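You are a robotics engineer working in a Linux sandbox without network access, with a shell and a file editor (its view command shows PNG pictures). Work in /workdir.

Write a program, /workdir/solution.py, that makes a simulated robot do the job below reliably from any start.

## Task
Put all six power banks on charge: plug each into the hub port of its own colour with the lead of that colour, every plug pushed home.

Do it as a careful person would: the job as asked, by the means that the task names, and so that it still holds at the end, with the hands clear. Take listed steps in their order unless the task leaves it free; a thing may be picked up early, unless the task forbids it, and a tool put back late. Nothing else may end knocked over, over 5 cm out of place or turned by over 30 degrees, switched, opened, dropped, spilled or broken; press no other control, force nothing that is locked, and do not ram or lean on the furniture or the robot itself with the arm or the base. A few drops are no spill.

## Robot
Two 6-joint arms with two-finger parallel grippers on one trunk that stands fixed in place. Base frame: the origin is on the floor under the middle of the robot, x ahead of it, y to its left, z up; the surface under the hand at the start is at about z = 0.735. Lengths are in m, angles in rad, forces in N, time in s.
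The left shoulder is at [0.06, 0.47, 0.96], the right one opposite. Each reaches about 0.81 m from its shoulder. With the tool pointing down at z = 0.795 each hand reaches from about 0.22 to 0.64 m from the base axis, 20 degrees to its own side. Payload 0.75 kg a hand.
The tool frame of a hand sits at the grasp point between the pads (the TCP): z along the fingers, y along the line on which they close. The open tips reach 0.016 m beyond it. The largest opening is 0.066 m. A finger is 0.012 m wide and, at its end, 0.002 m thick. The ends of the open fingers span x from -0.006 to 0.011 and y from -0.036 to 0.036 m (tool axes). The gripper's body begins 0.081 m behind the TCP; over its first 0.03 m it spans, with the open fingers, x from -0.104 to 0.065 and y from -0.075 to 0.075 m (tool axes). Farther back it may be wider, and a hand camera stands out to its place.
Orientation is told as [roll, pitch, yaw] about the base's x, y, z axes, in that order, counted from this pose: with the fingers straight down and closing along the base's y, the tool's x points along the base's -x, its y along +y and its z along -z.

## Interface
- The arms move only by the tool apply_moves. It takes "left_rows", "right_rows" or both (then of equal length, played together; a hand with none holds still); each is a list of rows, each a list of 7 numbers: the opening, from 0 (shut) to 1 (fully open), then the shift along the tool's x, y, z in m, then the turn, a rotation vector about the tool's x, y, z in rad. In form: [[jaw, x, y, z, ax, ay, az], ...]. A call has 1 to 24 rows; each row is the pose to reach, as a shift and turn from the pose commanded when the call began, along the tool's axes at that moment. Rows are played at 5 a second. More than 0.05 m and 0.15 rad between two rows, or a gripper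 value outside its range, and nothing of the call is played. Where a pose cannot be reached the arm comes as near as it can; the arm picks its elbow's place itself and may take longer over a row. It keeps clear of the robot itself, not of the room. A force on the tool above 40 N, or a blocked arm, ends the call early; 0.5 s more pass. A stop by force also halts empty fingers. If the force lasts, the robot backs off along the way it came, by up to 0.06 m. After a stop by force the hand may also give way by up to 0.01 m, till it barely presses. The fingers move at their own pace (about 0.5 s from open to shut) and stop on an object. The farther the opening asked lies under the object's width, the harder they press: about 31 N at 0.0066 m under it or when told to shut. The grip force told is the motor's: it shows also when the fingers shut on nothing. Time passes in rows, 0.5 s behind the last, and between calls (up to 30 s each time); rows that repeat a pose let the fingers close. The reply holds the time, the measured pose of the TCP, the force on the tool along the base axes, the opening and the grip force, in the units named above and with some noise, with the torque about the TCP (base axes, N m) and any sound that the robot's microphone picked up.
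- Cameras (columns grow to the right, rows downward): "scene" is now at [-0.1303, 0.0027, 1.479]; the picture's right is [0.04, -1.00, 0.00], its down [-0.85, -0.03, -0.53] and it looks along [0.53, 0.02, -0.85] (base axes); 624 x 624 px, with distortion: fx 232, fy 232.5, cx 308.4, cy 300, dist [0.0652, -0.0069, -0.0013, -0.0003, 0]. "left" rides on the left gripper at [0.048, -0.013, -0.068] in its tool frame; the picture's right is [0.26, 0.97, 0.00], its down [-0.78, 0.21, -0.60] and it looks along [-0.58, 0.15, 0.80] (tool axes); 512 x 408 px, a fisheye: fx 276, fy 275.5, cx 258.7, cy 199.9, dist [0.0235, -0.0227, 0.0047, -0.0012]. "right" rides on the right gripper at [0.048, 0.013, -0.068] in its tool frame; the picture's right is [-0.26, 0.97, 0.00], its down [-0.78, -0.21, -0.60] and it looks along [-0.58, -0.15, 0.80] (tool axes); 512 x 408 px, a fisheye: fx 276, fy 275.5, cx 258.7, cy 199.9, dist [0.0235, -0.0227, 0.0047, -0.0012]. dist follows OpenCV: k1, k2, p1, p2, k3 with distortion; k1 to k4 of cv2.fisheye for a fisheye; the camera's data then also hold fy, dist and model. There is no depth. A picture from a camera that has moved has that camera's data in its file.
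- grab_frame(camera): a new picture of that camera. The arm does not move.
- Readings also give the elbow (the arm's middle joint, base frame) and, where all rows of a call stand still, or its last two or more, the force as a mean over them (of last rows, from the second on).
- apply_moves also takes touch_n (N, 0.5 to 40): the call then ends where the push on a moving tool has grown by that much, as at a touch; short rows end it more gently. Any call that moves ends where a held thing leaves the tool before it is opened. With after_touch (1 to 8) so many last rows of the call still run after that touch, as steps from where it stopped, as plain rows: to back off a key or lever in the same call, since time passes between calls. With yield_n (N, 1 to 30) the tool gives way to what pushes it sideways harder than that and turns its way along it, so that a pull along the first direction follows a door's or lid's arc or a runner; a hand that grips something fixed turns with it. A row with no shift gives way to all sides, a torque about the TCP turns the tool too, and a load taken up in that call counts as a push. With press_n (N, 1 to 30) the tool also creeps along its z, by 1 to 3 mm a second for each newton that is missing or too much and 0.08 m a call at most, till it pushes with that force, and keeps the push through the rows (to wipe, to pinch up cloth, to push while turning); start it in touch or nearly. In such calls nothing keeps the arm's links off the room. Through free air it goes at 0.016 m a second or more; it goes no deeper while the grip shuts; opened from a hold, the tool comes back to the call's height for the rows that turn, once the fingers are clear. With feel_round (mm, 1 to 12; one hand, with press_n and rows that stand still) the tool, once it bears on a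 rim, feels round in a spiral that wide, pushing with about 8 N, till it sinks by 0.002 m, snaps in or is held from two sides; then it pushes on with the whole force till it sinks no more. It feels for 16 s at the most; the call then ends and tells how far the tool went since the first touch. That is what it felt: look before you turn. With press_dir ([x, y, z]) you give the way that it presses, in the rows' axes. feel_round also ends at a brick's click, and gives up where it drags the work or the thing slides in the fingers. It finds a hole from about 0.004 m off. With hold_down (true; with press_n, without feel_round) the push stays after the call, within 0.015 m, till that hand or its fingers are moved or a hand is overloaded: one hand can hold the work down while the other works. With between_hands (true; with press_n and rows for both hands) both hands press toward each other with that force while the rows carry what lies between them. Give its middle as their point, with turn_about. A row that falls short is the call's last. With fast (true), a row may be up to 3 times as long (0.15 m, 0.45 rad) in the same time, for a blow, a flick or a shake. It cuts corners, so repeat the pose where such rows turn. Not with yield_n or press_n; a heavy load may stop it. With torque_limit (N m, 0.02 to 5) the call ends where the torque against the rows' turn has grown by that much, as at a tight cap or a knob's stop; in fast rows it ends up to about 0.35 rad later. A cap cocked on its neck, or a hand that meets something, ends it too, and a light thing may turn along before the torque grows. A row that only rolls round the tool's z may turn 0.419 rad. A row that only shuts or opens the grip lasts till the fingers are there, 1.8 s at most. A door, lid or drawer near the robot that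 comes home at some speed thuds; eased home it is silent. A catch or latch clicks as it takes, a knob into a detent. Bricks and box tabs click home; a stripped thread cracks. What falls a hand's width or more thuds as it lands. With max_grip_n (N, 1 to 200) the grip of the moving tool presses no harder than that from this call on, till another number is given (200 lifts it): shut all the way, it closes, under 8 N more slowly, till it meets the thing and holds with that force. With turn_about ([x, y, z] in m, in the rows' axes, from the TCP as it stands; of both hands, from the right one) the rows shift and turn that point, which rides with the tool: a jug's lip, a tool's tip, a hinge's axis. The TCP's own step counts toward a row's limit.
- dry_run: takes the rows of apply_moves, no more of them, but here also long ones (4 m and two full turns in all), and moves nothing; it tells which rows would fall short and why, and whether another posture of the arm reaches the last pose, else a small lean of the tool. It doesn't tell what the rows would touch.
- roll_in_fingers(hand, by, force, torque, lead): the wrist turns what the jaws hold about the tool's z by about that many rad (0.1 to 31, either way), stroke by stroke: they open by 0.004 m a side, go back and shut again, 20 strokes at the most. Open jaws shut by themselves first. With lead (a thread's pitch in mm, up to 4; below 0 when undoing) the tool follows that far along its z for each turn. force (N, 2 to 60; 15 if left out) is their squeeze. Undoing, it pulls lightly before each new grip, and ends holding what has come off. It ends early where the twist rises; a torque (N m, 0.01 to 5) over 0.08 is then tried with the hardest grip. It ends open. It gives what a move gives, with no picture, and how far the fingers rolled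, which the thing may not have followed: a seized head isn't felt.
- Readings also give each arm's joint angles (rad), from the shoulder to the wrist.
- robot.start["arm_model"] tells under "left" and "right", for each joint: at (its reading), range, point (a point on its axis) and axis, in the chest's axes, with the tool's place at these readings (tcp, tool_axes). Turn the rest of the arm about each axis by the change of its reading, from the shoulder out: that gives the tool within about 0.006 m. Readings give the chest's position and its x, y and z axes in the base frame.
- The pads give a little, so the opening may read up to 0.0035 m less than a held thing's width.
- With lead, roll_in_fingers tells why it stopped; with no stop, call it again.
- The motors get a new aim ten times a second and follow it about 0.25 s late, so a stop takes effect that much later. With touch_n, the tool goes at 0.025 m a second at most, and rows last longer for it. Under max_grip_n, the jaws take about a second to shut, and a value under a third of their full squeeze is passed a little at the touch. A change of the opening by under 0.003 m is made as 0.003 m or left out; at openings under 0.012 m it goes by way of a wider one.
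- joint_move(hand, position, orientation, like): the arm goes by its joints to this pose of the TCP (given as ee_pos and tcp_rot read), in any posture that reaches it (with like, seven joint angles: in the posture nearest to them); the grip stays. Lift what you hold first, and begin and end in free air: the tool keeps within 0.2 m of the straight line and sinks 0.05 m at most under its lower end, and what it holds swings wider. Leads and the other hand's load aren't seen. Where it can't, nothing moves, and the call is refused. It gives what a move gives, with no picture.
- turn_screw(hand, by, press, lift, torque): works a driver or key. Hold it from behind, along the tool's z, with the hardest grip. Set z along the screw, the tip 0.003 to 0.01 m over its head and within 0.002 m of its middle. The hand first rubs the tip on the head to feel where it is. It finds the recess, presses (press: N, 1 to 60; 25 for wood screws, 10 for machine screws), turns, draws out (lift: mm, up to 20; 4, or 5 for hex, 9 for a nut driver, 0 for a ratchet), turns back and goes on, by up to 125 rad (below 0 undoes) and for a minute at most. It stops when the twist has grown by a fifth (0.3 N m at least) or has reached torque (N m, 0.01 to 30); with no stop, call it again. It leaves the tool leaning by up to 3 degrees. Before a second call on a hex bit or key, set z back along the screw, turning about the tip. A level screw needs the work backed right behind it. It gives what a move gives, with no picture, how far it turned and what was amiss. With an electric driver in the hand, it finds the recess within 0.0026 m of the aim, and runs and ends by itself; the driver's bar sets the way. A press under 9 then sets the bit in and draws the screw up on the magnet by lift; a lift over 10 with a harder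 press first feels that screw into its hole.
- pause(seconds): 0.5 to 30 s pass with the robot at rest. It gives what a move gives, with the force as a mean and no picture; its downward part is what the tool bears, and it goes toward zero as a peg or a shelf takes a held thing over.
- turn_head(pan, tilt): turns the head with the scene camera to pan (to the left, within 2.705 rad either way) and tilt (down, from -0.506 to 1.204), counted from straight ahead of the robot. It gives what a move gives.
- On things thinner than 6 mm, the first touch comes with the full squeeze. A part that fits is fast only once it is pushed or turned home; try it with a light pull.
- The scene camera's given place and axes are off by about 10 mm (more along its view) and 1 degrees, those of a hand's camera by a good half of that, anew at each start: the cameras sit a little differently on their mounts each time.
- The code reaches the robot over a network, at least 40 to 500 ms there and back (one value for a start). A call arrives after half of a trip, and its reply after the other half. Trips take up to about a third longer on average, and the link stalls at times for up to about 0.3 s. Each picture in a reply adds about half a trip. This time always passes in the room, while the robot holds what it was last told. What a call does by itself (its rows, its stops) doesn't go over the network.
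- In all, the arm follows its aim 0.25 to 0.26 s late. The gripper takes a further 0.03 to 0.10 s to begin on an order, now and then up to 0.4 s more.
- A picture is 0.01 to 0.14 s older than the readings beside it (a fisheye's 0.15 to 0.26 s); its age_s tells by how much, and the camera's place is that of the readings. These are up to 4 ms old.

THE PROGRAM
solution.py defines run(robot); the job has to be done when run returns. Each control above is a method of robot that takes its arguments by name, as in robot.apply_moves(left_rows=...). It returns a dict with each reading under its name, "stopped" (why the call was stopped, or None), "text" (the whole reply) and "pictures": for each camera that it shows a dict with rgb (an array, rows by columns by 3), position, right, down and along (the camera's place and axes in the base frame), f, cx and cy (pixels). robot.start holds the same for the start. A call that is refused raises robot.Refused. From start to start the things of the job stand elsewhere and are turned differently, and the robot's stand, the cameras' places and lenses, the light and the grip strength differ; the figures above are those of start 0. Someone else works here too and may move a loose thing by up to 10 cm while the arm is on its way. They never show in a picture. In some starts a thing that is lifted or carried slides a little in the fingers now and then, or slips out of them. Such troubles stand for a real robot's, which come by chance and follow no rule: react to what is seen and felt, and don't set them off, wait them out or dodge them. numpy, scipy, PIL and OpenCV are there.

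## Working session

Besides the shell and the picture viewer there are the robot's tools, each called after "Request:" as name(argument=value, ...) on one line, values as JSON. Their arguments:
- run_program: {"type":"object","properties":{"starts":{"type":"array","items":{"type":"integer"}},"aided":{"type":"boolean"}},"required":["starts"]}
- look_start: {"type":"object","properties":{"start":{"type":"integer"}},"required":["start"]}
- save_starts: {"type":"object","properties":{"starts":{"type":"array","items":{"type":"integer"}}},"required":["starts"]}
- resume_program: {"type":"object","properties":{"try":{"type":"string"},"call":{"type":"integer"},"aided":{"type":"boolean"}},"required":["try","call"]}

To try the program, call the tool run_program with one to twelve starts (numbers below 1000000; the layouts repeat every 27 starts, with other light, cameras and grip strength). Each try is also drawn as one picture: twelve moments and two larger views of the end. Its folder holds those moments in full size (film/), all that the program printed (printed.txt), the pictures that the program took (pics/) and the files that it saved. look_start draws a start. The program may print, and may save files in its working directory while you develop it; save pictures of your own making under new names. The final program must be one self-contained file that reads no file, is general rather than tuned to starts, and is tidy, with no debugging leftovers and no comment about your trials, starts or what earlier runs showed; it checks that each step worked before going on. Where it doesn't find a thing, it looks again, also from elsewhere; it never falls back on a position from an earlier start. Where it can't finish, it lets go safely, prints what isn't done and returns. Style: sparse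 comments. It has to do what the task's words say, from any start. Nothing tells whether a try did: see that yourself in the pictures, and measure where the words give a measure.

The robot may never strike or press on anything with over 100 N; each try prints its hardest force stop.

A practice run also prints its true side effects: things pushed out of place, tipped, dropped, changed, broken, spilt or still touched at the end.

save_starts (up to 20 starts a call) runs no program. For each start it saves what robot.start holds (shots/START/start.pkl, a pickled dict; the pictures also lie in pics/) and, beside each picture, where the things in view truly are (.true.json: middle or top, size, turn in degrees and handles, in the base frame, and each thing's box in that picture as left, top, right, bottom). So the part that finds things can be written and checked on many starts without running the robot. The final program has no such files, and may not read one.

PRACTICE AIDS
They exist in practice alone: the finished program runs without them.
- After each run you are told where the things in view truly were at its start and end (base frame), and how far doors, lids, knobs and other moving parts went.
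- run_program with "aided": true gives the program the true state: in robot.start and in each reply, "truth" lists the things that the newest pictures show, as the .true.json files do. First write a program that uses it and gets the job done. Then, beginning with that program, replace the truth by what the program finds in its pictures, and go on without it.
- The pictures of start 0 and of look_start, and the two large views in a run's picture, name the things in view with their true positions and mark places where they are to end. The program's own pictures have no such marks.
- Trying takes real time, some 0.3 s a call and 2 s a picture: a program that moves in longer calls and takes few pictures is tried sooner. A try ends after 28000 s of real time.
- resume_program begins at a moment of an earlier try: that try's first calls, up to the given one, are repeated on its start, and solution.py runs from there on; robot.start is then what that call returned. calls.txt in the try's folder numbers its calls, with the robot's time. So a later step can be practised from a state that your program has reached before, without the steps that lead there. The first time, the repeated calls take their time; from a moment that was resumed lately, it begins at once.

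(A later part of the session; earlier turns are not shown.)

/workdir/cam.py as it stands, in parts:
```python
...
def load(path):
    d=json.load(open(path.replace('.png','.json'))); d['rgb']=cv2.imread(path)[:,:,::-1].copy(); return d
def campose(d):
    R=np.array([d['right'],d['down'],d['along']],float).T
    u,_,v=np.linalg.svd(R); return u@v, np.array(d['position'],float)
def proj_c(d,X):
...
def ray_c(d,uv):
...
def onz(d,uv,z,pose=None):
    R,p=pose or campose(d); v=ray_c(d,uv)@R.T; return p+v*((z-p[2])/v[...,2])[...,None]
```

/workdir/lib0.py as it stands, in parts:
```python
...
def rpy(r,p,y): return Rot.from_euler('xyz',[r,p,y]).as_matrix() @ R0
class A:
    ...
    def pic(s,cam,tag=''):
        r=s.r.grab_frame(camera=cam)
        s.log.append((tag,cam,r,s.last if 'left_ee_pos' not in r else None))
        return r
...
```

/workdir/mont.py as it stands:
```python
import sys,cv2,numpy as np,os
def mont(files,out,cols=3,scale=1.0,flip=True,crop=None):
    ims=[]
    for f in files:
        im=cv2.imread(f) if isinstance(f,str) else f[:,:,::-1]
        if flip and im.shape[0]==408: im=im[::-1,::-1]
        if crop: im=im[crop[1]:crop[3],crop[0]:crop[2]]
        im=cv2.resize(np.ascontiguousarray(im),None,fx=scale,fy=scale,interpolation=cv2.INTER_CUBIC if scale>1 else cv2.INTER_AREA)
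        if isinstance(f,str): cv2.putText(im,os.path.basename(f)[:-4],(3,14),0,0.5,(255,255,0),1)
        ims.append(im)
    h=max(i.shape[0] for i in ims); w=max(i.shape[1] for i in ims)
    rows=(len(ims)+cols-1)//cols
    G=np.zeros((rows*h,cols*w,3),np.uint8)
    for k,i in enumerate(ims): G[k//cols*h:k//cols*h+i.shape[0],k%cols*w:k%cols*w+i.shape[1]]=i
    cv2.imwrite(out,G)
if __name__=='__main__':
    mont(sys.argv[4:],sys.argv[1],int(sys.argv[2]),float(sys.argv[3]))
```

View /workdir/tmp/a.png

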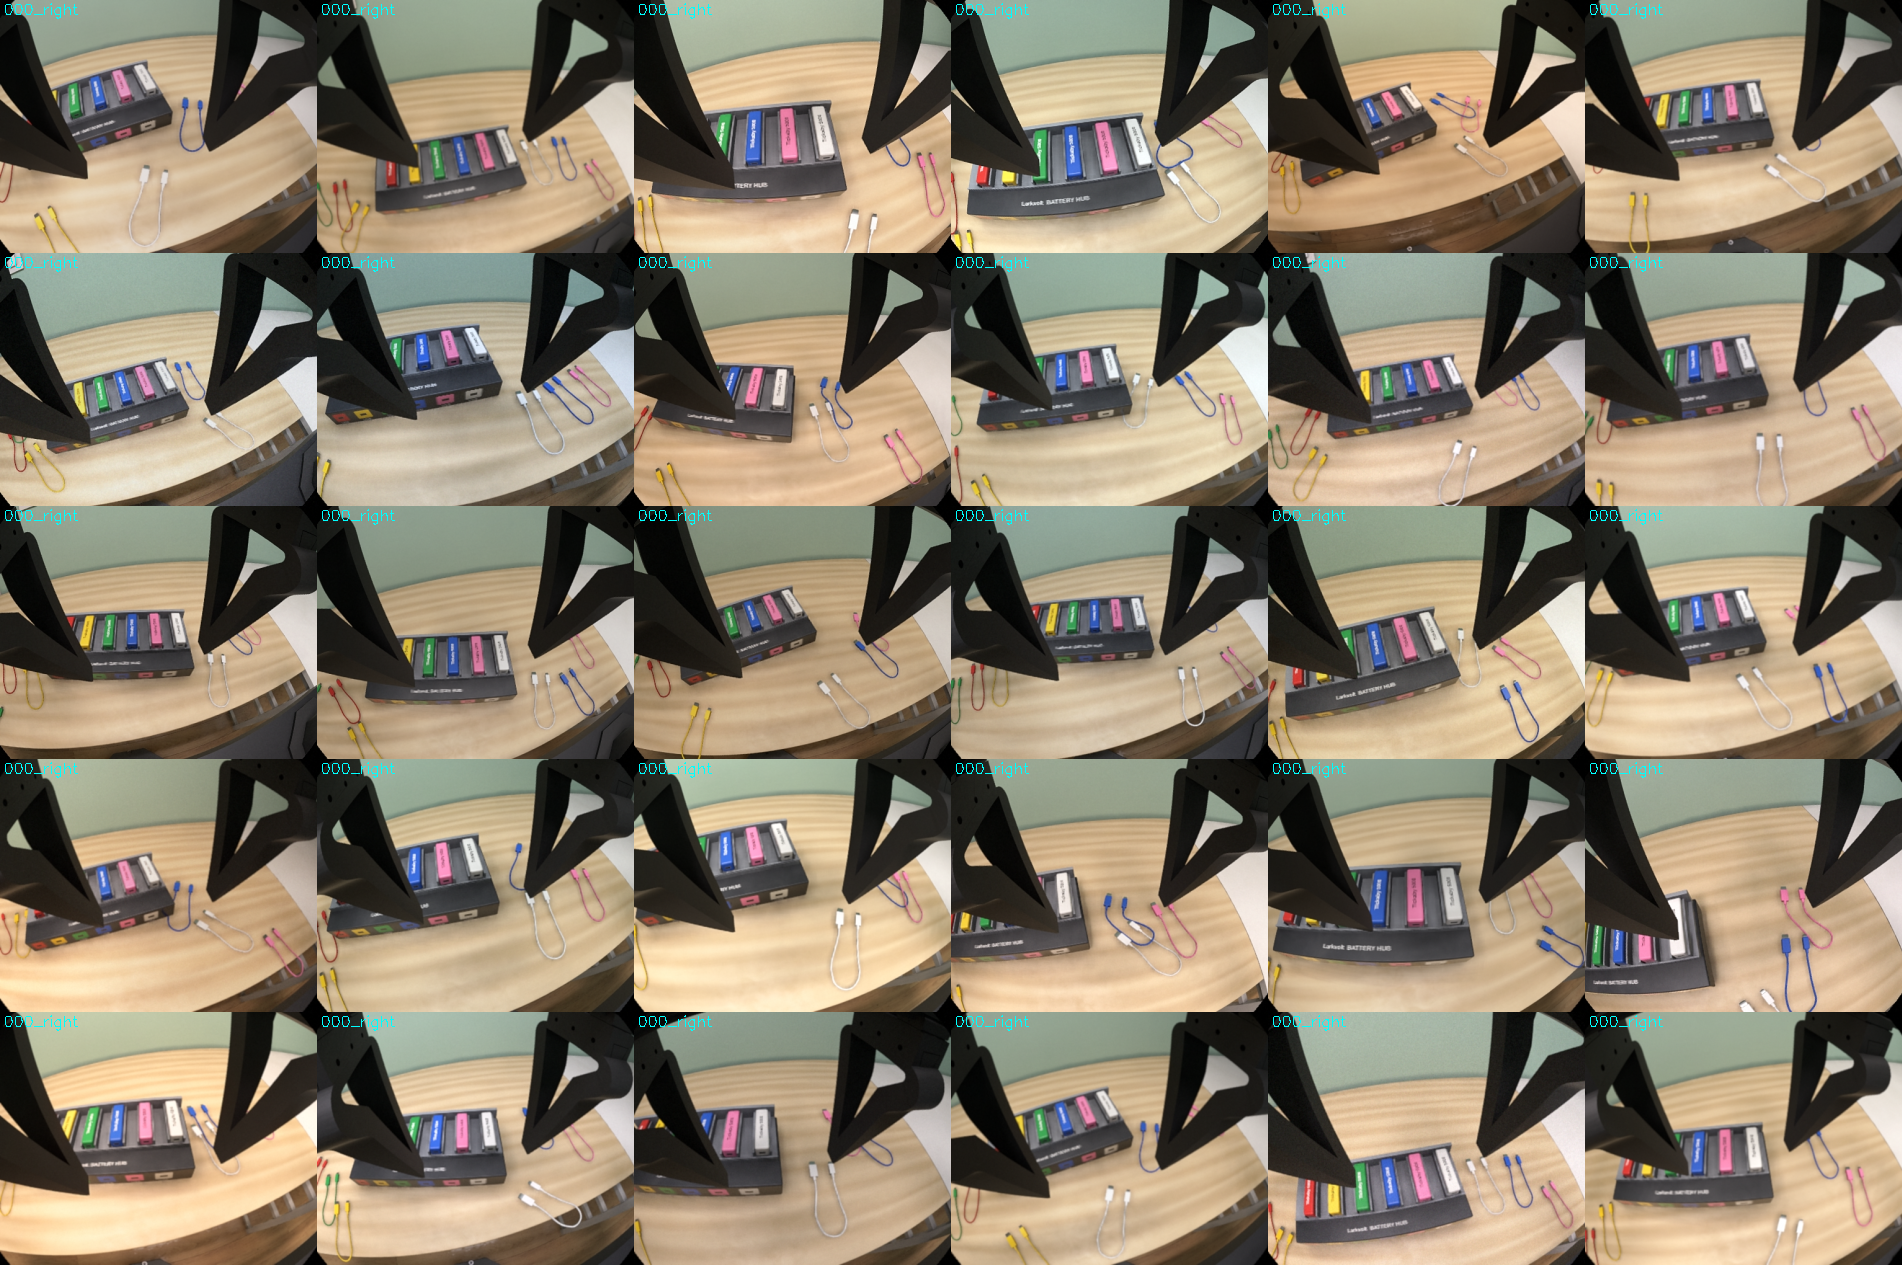

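```bash
cd /workdir; cat > colstat.py <<'EOF'
import numpy as np, cv2
from cam import *
def chroma(rgb):
    L=np.log(rgb.astype(np.float32)+8); return L[...,0]-L[...,1],L[...,2]-L[...,1],L[...,1]
G=np.zeros((900,1800,3),np.uint8)+255
for s in range(40):
  for k,cams in enumerate((('left','right'),('scene',))):
   for c in cams:
    d=load(f'shots/{s}/pics/000_{c}.png'); im=cv2.GaussianBlur(d['rgb'],(0,0),.6)
    h,w=im.shape[:2]; uv=np.stack(np.meshgrid(np.arange(w),np.arange(h)),-1).astype(float)
    P=onz(d,uv,.735); R,p=campose(d); dn=(ray_c(d,uv)@R.T)[...,2]<0
    m=dn&(P[...,0]>.33)&(P[...,0]<.75)&(abs(P[...,1])<.5)
    a,b,l=chroma(im); br=m&(im[...,1]>np.percentile(im[...,1][m],55))
    a0,b0,l0=np.median(a[br]),np.median(b[br]),np.median(l[br])
    if s<14: print(s,c,np.round([a0,b0,np.exp(l0)-8],2),end=' | ')
    m&=im.max(2)>70
    gx=cv2.Sobel(im.astype(np.float32),cv2.CV_32F,1,0);gy=cv2.Sobel(im.astype(np.float32),cv2.CV_32F,0,1)
    m&=np.hypot(gx,gy).max(2)<(70 if k==0 else 150)
    x=np.clip(((a-a0)[m]*280+400).astype(int),0,899); y=np.clip((500-(b-b0)[m]*280).astype(int),0,899)
    G[y,x+900*k]=im[m]
for k in (0,1):
    for v in np.arange(-1.5,1.6,.5):
        G[::4,900*k+int(np.clip(400+v*280,0,899))]=0; G[int(np.clip(500-v*280,0,899)),::4]=0
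cv2.imwrite('tmp/a.png',G[:,:,::-1])
EOF
python3 colstat.py
```

```text
0 left [ 1.80e-01 -2.40e-01  1.98e+02] | 0 right [ 1.50e-01 -2.20e-01  2.05e+02] | 0 scene [ 1.40e-01 -2.50e-01  1.99e+02] | 1 left [ 1.10e-01 -1.90e-01  2.12e+02] | 1 right [ 1.20e-01 -1.80e-01  1.87e+02] | 1 scene [ 1.40e-01 -2.10e-01  2.03e+02] | 2 left [  0.18  -0.3  170.  ] | 2 right [ 1.40e-01 -2.40e-01  1.66e+02] | 2 scene [ 1.40e-01 -2.40e-01  1.87e+02] | 3 left [ 1.3e-01 -1.7e-01  2.1e+02] | 3 right [ 1.40e-01 -2.10e-01  1.98e+02] | 3 scene [ 1.3e-01 -2.0e-01  2.0e+02] | 4 left [ 5.00e-02 -1.80e-01  1.74e+02] | 4 right [ 8.00e-02 -2.00e-01  1.98e+02] | 4 scene [ 1.30e-01 -2.40e-01  1.72e+02] | 5 left [  0.17  -0.26 164.  ] | 5 right [  0.21  -0.28 171.  ] | 5 scene [ 1.80e-01 -2.60e-01  1.84e+02] | 6 left [ 1.10e-01 -2.00e-01  2.11e+02] | 6 right [ 1.30e-01 -2.00e-01  1.95e+02] | 6 scene [ 9.00e-02 -2.10e-01  1.99e+02] | 7 left [ 1.00e-01 -1.60e-01  1.82e+02] | 7 right [ 8.00e-02 -1.60e-01  1.94e+02] | 7 scene [ 5.0e-02 -1.6e-01  2.4e+02] | 8 left [ 9.00e-02 -1.30e-01  1.86e+02] | 8 right [ 6.00e-02 -1.10e-01  1.86e+02] | 8 scene [ 9.00e-02 -1.50e-01  1.76e+02] | 9 left [  0.21  -0.25 168.  ] | 9 right [ 1.70e-01 -2.30e-01  1.79e+02] | 9 scene [  0.19  -0.24 178.  ] | 10 left [ 1.40e-01 -2.30e-01  1.59e+02] | 10 right [ 8.00e-02 -1.70e-01  1.99e+02] | 10 scene [ 1.50e-01 -2.10e-01  1.84e+02] | 11 left [ 1.40e-01 -1.80e-01  1.81e+02] | 11 right [ 1.30e-01 -1.70e-01  1.86e+02] | 11 scene [ 1.50e-01 -1.80e-01  1.72e+02] | 12 left [ 1.40e-01 -2.00e-01  1.74e+02] | 12 right [ 1.30e-01 -1.70e-01  1.87e+02] | 12 scene [ 1.10e-01 -2.20e-01  1.93e+02] | 13 left [ 1.60e-01 -2.30e-01  1.66e+02] | 13 right [ 1.4e-01 -2.1e-01  1.7e+02] | 13 scene [ 1.4e-01 -2.2e-01  1.6e+02] | 
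```

View /workdir/tmp/a.png

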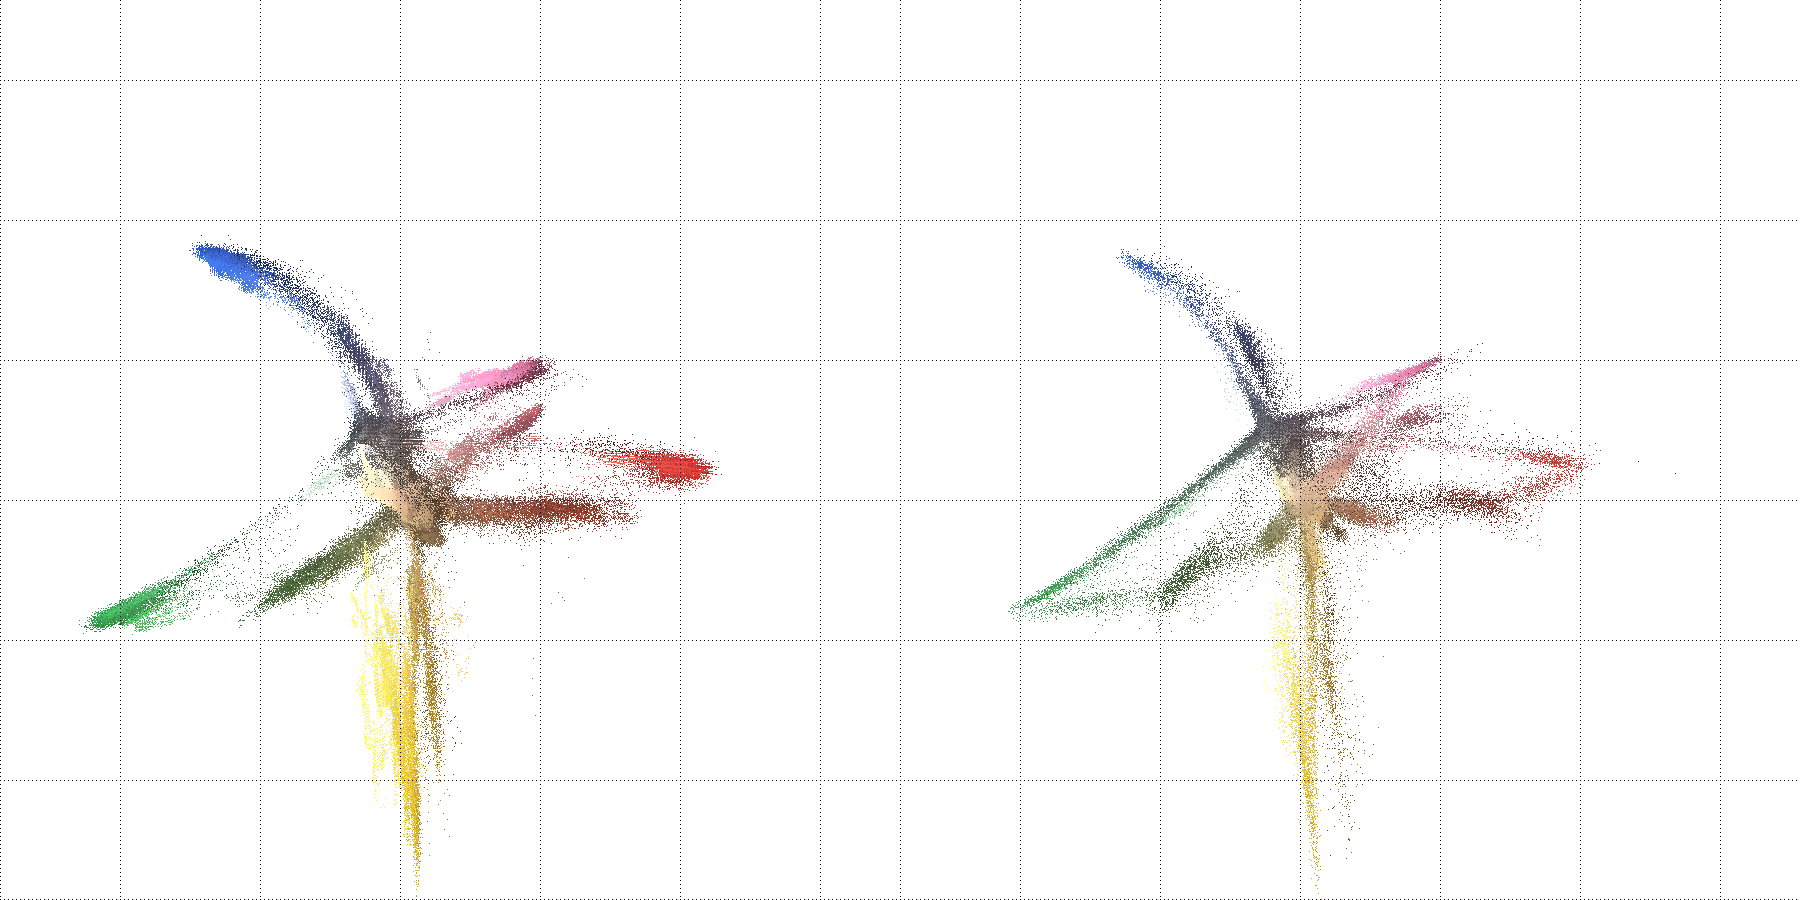

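```bash
cd /workdir; mkdir -p src; cat > src/a_base.py <<'EOF'
"""Puts six power banks on charge: each lead's wide plug into the hub, its narrow plug into the bank."""
import cv2
import numpy as np
from scipy.ndimage import gaussian_filter1d, map_coordinates
from scipy.spatial.transform import Rotation

MM = 0.001
DEG = np.pi / 180
TABLE = 0.735
COLOURS = ("red", "yellow", "green", "blue", "pink", "white")
WHITE = 5
DOWN = np.diag([-1.0, 1.0, -1.0])
EX, EY, EZ = np.eye(3)


# ---------------------------------------------------------------- geometry

def pose(p=(0, 0, 0), R=None):
    T = np.eye(4)
    T[:3, 3] = p
    if R is not None:
        T[:3, :3] = R
    return T


def rot(v):
    return cv2.Rodrigues(np.array(v, float))[0]


def rotvec(R):
    return Rotation.from_matrix(R[:3, :3]).as_rotvec()


def inv(T):
    return pose(-T[:3, :3].T @ T[:3, 3], T[:3, :3].T)


def put(T, X):
    return np.asarray(X, float) @ T[:3, :3].T + T[:3, 3]


def twist(x):
    return pose(x[:3], rot(x[3:6]))


def untwist(T):
    return np.r_[T[:3, 3], rotvec(T)]


def flat(x, y, z, yaw):
    return pose((x, y, z), rot((0, 0, yaw)))


def heading(T):
    return np.arctan2(T[1, 0], T[0, 0])


def wrap(a):
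    return (a + np.pi) % (2 * np.pi) - np.pi


def norm(v):
    return float(np.linalg.norm(v))


def ramp(v, lo, hi):
    return np.clip((v - lo) / (hi - lo), 0, 1)


# ---------------------------------------------------------------- pictures

class Picture:
    def __init__(self, data):
        self.rgb = np.asarray(data["rgb"]).astype(np.float32)
        self.h, self.w = self.rgb.shape[:2]
        self.f = np.array([data["f"], data.get("fy", data["f"])])
        self.c = np.array([data["cx"], data["cy"]])
        self.k = np.r_[np.asarray(data.get("dist", ()), float), np.zeros(5)][:5]
        self.fisheye = data.get("model") == "fisheye"
        u, _, v = np.linalg.svd(np.array([data["right"], data["down"], data["along"]], float).T)
        self.told = pose(data["position"], u @ v)
        self.cam = self.told
        self.hidden = np.zeros((self.h, self.w), bool)
        self._maps = None

    def project(self, X):
        """Pixels of points given in the camera's axes."""
        k = self.k
        if self.fisheye:
            r = np.hypot(X[..., 0], X[..., 1]) + 1e-12
            t = np.arctan2(r, X[..., 2])
            s = np.minimum(t * t, 2.0)
            xy = X[..., :2] * (t * (1 + s * (k[0] + s * (k[1] + s * (k[2] + s * k[3])))) / r)[..., None]
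        else:
            z = np.maximum(X[..., 2], 1e-3)
            a, b = X[..., 0] / z, X[..., 1] / z
            s = np.minimum(a * a + b * b, 5.0)
            g = 1 + s * (k[0] + s * (k[1] + s * k[4]))
            xy = np.stack([a * g + 2 * k[2] * a * b + k[3] * (s + 2 * a * a),
                           b * g + k[2] * (s + 2 * b * b) + 2 * k[3] * a * b], -1)
        return xy * self.f + self.c

    def pixels(self, X):
        return self.project(put(inv(self.cam), X))

    def inside(self, uv, margin=2):
        ok = (uv > margin).all(-1) & (uv[..., 0] < self.w - 1 - margin) & (uv[..., 1] < self.h - 1 - margin)
        if self.fisheye:
            ok &= np.linalg.norm(uv - self.c, axis=-1) < 0.555 * self.w - margin
        return ok

    def lookup(self, image, uv):
        u = np.clip(np.rint(uv[..., 0]).astype(int), 0, self.w - 1)
        v = np.clip(np.rint(uv[..., 1]).astype(int), 0, self.h - 1)
        return image[..., v, u]

    def sees(self, uv, margin=2):
        return self.inside(uv, margin) & ~self.lookup(self.hidden, uv)

    @property
    def maps(self):
        """How much each pixel looks like each colour, judged against the table's wood."""
        if self._maps is None:
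            rgb = cv2.GaussianBlur(self.rgb, (0, 0), 0.7)
            log = np.log(rgb + 8)
            a, b = log[..., 0] - log[..., 1], log[..., 2] - log[..., 1]
            wood = (a > 0.02) & (a < 0.3) & (b < -0.08) & (b > -0.4) & (rgb[..., 1] > 110)
            if wood.sum() > 200:
                wood &= rgb[..., 1] >= np.percentile(rgb[..., 1][wood], 40)
                a0, b0, blue = np.median(a[wood]), np.median(b[wood]), np.median(rgb[..., 2][wood])
            else:
                a0, b0, blue = 0.14, -0.21, 150.0
            a, b = a - a0, b - b0
            hue, strength = np.degrees(np.arctan2(b, a)), np.hypot(a, b)
            lit = ramp(rgb.max(-1), 35, 55)
            maps = [ramp(abs((hue - mid + 180) % 360 - 180), half + 8, half) * ramp(strength, lo, 1.6 * lo) * lit
                    for mid, half, lo in ((3, 14, 0.3), (-90, 20, 0.28), (-155, 20, 0.25), (123, 17, 0.36), (48, 18, 0.2))]
            maps.append(ramp(b, -0.45 * b0, -0.75 * b0) * ramp(strength, 0.5, 0.4) * ramp(a, 0.08, 0.02)
                        * ramp(rgb[..., 2], 0.7 * blue, 0.95 * blue))
            self._maps = np.array(maps, np.float32)
        return self._maps

    def from_above(self, image, xs, ys, z):
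        """The image as it falls on a level plane; rows follow x and columns y."""
        X, Y = np.meshgrid(xs, ys, indexing="ij")
        uv = self.pixels(np.stack([X, Y, np.full_like(X, z)], -1)).astype(np.float32)
        return cv2.remap(image, uv[..., 0], uv[..., 1], cv2.INTER_LINEAR), self.sees(uv)
EOF
cat > src/c_station.py <<'EOF'


# ---------------------------------------------------------------- the station
# Its frame: on the table under the middle of the hub's front, x into the hub, y to the left.

PORT_Y = 0.154 - 0.056 * np.arange(6)
PORT_Z = 0.027
BANK_Y = PORT_Y - 0.028
BANK_X, BANK_Z, BANK_TOP = 0.050, 0.074, 0.086


def station_from_afar(pic):
    """The station's pose to about a centimetre, from the row of coloured banks and patches."""
    cell = 0.003
    xs, ys = np.arange(0.1, 1.0, cell), np.arange(-0.6, 0.6, cell)
    maps = pic.maps[:WHITE]
    layers = []
    for z, spots in ((BANK_TOP, [(x, y, k) for k in range(WHITE) for x in (0.055, 0.075, 0.1, 0.125, 0.14) for y in BANK_Y[k:k + 1]]),
                     (PORT_Z, [(0, PORT_Y[k] + d, k) for k in range(WHITE) for d in (-0.011, 0.011)])):
        layers.append(([cv2.GaussianBlur(pic.from_above(m, xs, ys, TABLE + z)[0], (0, 0), 1.2) for m in maps], spots))
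    pad, best = 75, (0, None)
    for yaw in np.arange(-40, 40.1, 1.5) * DEG:
        score = np.zeros((WHITE, len(xs) - 2 * pad, len(ys) - 2 * pad), np.float32)
        for images, spots in layers:
            for x, y, k in spots:
                i, j = np.rint(rot((0, 0, yaw))[:2, :2] @ (x, y) / cell).astype(int) + pad
                score[k] += images[k][i:i + score.shape[1], j:j + score.shape[2]] / 7
        total = np.sqrt(score).mean(0)
        i, j = np.unravel_index(total.argmax(), total.shape)
        if total[i, j] > best[0]:
            best = (total[i, j], flat(xs[i + pad], ys[j + pad], TABLE, yaw))
    return best
EOF
cat > dev.py <<'EOF'
import glob,pickle,json,sys,os
src=''.join(open(f).read() for f in sorted(glob.glob('/workdir/src/*.py')))
open('/workdir/tmp/all.py','w').write(src)
exec(compile(src,'/workdir/tmp/all.py','exec'))
def loadpic(path):
    d=json.load(open(path.replace('.png','.json'))); d['rgb']=cv2.imread(path)[:,:,::-1].copy(); return Picture(d)
from mont import mont
np.set_printoptions(suppress=True,linewidth=200,precision=3)
EOF
python3 -c "
from dev import *
import time
for s in range(40):
    t=time.time()
    p=loadpic(f'shots/{s}/pics/000_scene.png'); sc,T=station_from_afar(p)
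    g=put(T,[BANK_X,BANK_Y[2],0]); b=put(T,[BANK_X,BANK_Y[3],0])
    print(s,round(sc,2),T[:2,3],round(heading(T)/DEG,1),'green bank dist',round(norm(g[:2]-[.06,.47]),3),'blue',round(norm(b[:2]-[.06,-.47]),3),round(time.time()-t,2))
"
```

```text
0 0.88 [0.415 0.093] -10.0 green bank dist 0.551 blue 0.649 0.25
1 0.89 [ 0.463 -0.036] 3.5 green bank dist 0.666 blue 0.603 0.21
2 0.92 [ 0.34  -0.132] 2.0 green bank dist 0.673 blue 0.446 0.2
3 0.96 [ 0.403 -0.069] -11.5 green bank dist 0.665 blue 0.519 0.21
4 0.96 [0.364 0.027] -4.0 green bank dist 0.559 blue 0.572 0.21
5 0.91 [ 0.454 -0.018] 12.5 green bank dist 0.639 blue 0.618 0.21
6 0.92 [ 0.457 -0.045] -8.5 green bank dist 0.678 blue 0.579 0.25
7 0.91 [ 0.418 -0.039] 0.5 green bank dist 0.641 blue 0.564 0.21
8 0.79 [0.463 0.06 ] 2.0 green bank dist 0.6 blue 0.668 0.21
9 0.97 [0.466 0.021] -16.0 green bank dist 0.642 blue 0.622 0.22
10 0.94 [0.472 0.042] 0.5 green bank dist 0.62 blue 0.66 0.2
11 0.94 [ 0.436 -0.12 ] 0.5 green bank dist 0.716 blue 0.526 0.21
12 0.86 [0.478 0.072] 0.5 green bank dist 0.605 blue 0.685 0.21
13 0.93 [ 0.397 -0.072] -10.0 green bank dist 0.663 blue 0.514 0.21
14 0.96 [ 0.373 -0.09 ] -16.0 green bank dist 0.669 blue 0.478 0.22
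15 0.96 [ 0.454 -0.102] 12.5 green bank dist 0.702 blue 0.564 0.21
16 0.94 [ 0.457 -0.117] -16.0 green bank dist 0.739 blue 0.527 0.22
17 0.95 [0.4   0.003] 3.5 green bank dist 0.595 blue 0.585 0.2
18 0.85 [0.475 0.012] 0.5 green bank dist 0.643 blue 0.641 0.2
19 0.95 [ 0.469 -0.057] 5.0 green bank dist 0.684 blue 0.596 0.2
20 0.94 [0.475 0.066] -5.5 green bank dist 0.611 blue 0.672 0.21
21 0.94 [0.475 0.012] 3.5 green bank dist 0.64 blue 0.644 0.22
22 0.89 [ 0.433 -0.126] 3.5 green bank dist 0.716 blue 0.524 0.21
23 0.95 [ 0.43  -0.027] -13.0 green bank dist 0.65 blue 0.566 0.21
24 0.94 [ 0.397 -0.084] -1.0 green bank dist 0.665 blue 0.517 0.21
25 0.89 [ 0.412 -0.021] -10.0 green bank dist 0.632 blue 0.561 0.21
26 0.88 [0.427 0.03 ] -11.5 green bank dist 0.605 blue 0.606 0.22
27 0.93 [0.415 0.072] -8.5 green bank dist 0.564 blue 0.634 0.22
28 0.96 [ 0.505 -0.033] 6.5 green bank dist 0.691 blue 0.64 0.22
29 0.94 [ 0.358 -0.147] 2.0 green bank dist 0.694 blue 0.45 0.22
30 0.97 [ 0.427 -0.063] -11.5 green bank dist 0.675 blue 0.541 0.21
31 0.88 [ 0.355 -0.003] -5.5 green bank dist 0.579 blue 0.541 0.22
32 0.95 [0.436 0.003] 14.0 green bank dist 0.61 blue 0.622 0.22
33 0.88 [ 0.478 -0.048] -8.5 green bank dist 0.694 blue 0.593 0.21
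34 0.92 [ 0.406 -0.036] 0.5 green bank dist 0.631 blue 0.558 0.23
35 0.86 [0.493 0.045] 2.0 green bank dist 0.633 blue 0.678 0.22
36 0.95 [0.406 0.036] -16.0 green bank dist 0.589 blue 0.592 0.21
37 0.84 [0.46 0.03] -1.0 green bank dist 0.62 blue 0.641 0.22
38 0.95 [ 0.472 -0.111] -1.0 green bank dist 0.732 blue 0.559 0.22
39 0.88 [0.475 0.078] 0.5 green bank dist 0.599 blue 0.688 0.22
```

```bash
cd /workdir; cat lib0.py > solution.py; cat >> solution.py <<'EOF'
def run(robot):
    import builtins
    a=A(robot); L=[]
    def go(h,p,R,**kw):
        rows=[[float(x) for x in r] for r in a.rows(h,p,R,**kw)]
        a.last=robot.apply_moves(**{h+'_rows':rows}); a.cmd[h]=(np.array(p,float),R)
        L.append((np.array(p,float),R,{k:v for k,v in a.last.items() if k not in('pictures','truth')}))
    go('right',[0.35,-0.3,1.0],rpy(0,0,0))
    R=rpy(0,-0.5,0); p=np.array([0.36,0.10,0.88])
    go('left',p-[0.04,0,0],R); go('left',p,R,step=0.01)
    for ax in range(3):
        e=np.eye(3)[ax]*0.001
        for s in [1]*14+[-1]*28+[1]*14:
            p=p+s*e; go('left',p,R)
    for i in range(3): go('left',p,R,hold=5)
    pickle.dump((robot.start['arm_model'],L),open('steps.pkl','wb'))
    go('left',[0.7,0.0,0.9],rpy(0,0,0)); print(a.last['text'])
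    print(robot.dry_run(left_rows=[[1,-0.1,0,0,0,0,0]]))
    print(robot.joint_move(hand='left',position=[0.36,0.1,0.9],orientation=[0,-0.5,0])['text'])
EOF
```

```text
(no output)
```

Request:
run_program(starts=[0])

```text
start 0: the program ran to its end; ended at 151 s after 177 calls; force stops 0; side effects: none; picture: runs/008_start0/film.png
truly, at the start (base frame, m): short red lead middle [0.46, 0.337, 0.737]; wide red plug middle [0.535, 0.378, 0.739], turned -75.0 degrees; narrow red plug middle [0.546, 0.34, 0.739], turned -75.0 degrees; short yellow lead middle [0.275, 0.21, 0.737]; wide yellow plug middle [0.348, 0.255, 0.739], turned -71.0 degrees; narrow yellow plug middle [0.361, 0.217, 0.739], turned -71.0 degrees; short green lead middle [0.428, 0.53, 0.737]; wide green plug middle [0.512, 0.513, 0.739], turned -115.0 degrees; narrow green plug middle [0.495, 0.477, 0.739], turned -115.0 degrees; short blue lead middle [0.455, -0.352, 0.738]; wide blue plug middle [0.515, -0.29, 0.74], turned -57.0 degrees; narrow blue plug middle [0.536, -0.324, 0.739], turned -59.0 degrees; short pink lead middle [0.508, -0.287, 0.737]; wide pink plug middle [0.591, -0.269, 0.739], turned -92.0 degrees; narrow pink plug middle [0.591, -0.309, 0.739], turned -91.0 degrees; short white lead middle [0.353, -0.184, 0.737]
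truly, at the end (base frame, m): short red lead middle [0.46, 0.337, 0.737]; wide red plug middle [0.535, 0.378, 0.739], turned -75.0 degrees; narrow red plug middle [0.546, 0.34, 0.739], turned -75.0 degrees; short yellow lead middle [0.275, 0.21, 0.737]; wide yellow plug middle [0.348, 0.255, 0.739], turned -71.0 degrees; narrow yellow plug middle [0.361, 0.217, 0.739], turned -71.0 degrees; short green lead middle [0.428, 0.53, 0.737]; wide green plug middle [0.512, 0.513, 0.739], turned -115.0 degrees; narrow green plug middle [0.495, 0.477, 0.739], turned -115.0 degrees; short blue lead middle [0.455, -0.352, 0.738]; wide blue plug middle [0.515, -0.29, 0.74], turned -57.0 degrees; narrow blue plug middle [0.536, -0.324, 0.739], turned -59.0 degrees; short pink lead middle [0.508, -0.287, 0.737]; wide pink plug middle [0.591, -0.269, 0.739], turned -92.0 degrees; narrow pink plug middle [0.591, -0.309, 0.739], turned -91.0 degrees; short white lead middle [0.353, -0.184, 0.737]
time: 148.7
left_ee_pos: [0.5287, 0.0529, 0.8877]
left_tcp_rot: [0.014, -0.253, -0.002]
left_ft_force: [-6.4, 7.4, 0.3]
left_torque: [-0.09, -0.21, 0.0]
left_width: 0.0661
left_grasp_force: 0.0
left_joint angles: [0.787, 1.127, 0.0, 0.288, -0.187, 1.555, 0.771]
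left_elbow: [0.269, 0.2601, 1.035]
left hand out of reach, approached as far as the arm can: row 5 (row 5: the arm is stretched; short by 0.023 m and 0.035 rad)
right_ee_pos: [0.3489, -0.3011, 1.0019]
right_tcp_rot: [0.009, 0.001, 0.0]
right_ft_force: [0.2, -0.5, -0.2]
right_torque: [0.0, -0.01, 0.0]
right_width: 0.0661
right_grasp_force: 0.0
right_joint angles: [0.524, -0.063, 0.0, 1.841, 0.009, 1.361, 0.522]
right_elbow: [0.095, -0.4499, 1.263]
left joints allow a turn about the tool's z of: [3.84, -2.269]
chest position: [0.0, -0.0002, 0.96]
chest axes: [[1.0, 0.0, 0.0], [0.0, 1.0, 0.0], [0.0, 0.0, 1.0]]
head pan, tilt: [0.037, 1.014]
{'stopped': None, 'text': 'left hand would fall short: row 1 (row 1: the arm is stretched; short by 0.099 m and 0.0 rad; no clear posture reaches the last pose from here)', 'left hand would fall short': 'row 1 (row 1: the arm is stretched; short by 0.099 m and 0.0 rad; no clear posture reaches the last pose from here)', 'pictures': {}}
time: 151.2
left_ee_pos: [0.3594, 0.1033, 0.8848]
left_tcp_rot: [0.03, -0.478, -0.009]
left_ft_force: [6.3, -11.2, -2.7]
left_torque: [0.16, 0.14, 0.15]
left_width: 0.0661
left_grasp_force: 0.0
left_joint angles: [1.061, 0.386, 0.0, 1.721, -0.56, 0.894, 1.386]
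left_elbow: [0.142, 0.3229, 1.2161]
right_ee_pos: [0.3489, -0.3011, 1.0019]
right_tcp_rot: [0.009, 0.001, 0.0]
right_ft_force: [0.2, 0.4, -0.1]
right_torque: [0.01, 0.0, 0.01]
right_width: 0.0661
right_grasp_force: 0.1
right_joint angles: [0.524, -0.063, 0.0, 1.841, 0.009, 1.361, 0.522]
right_elbow: [0.095, -0.4499, 1.263]
chest position: [0.0, -0.0002, 0.96]
chest axes: [[1.0, 0.0, 0.0], [0.0, 1.0, 0.0], [0.0, 0.0, 1.0]]
head pan, tilt: [0.037, 1.014]
```

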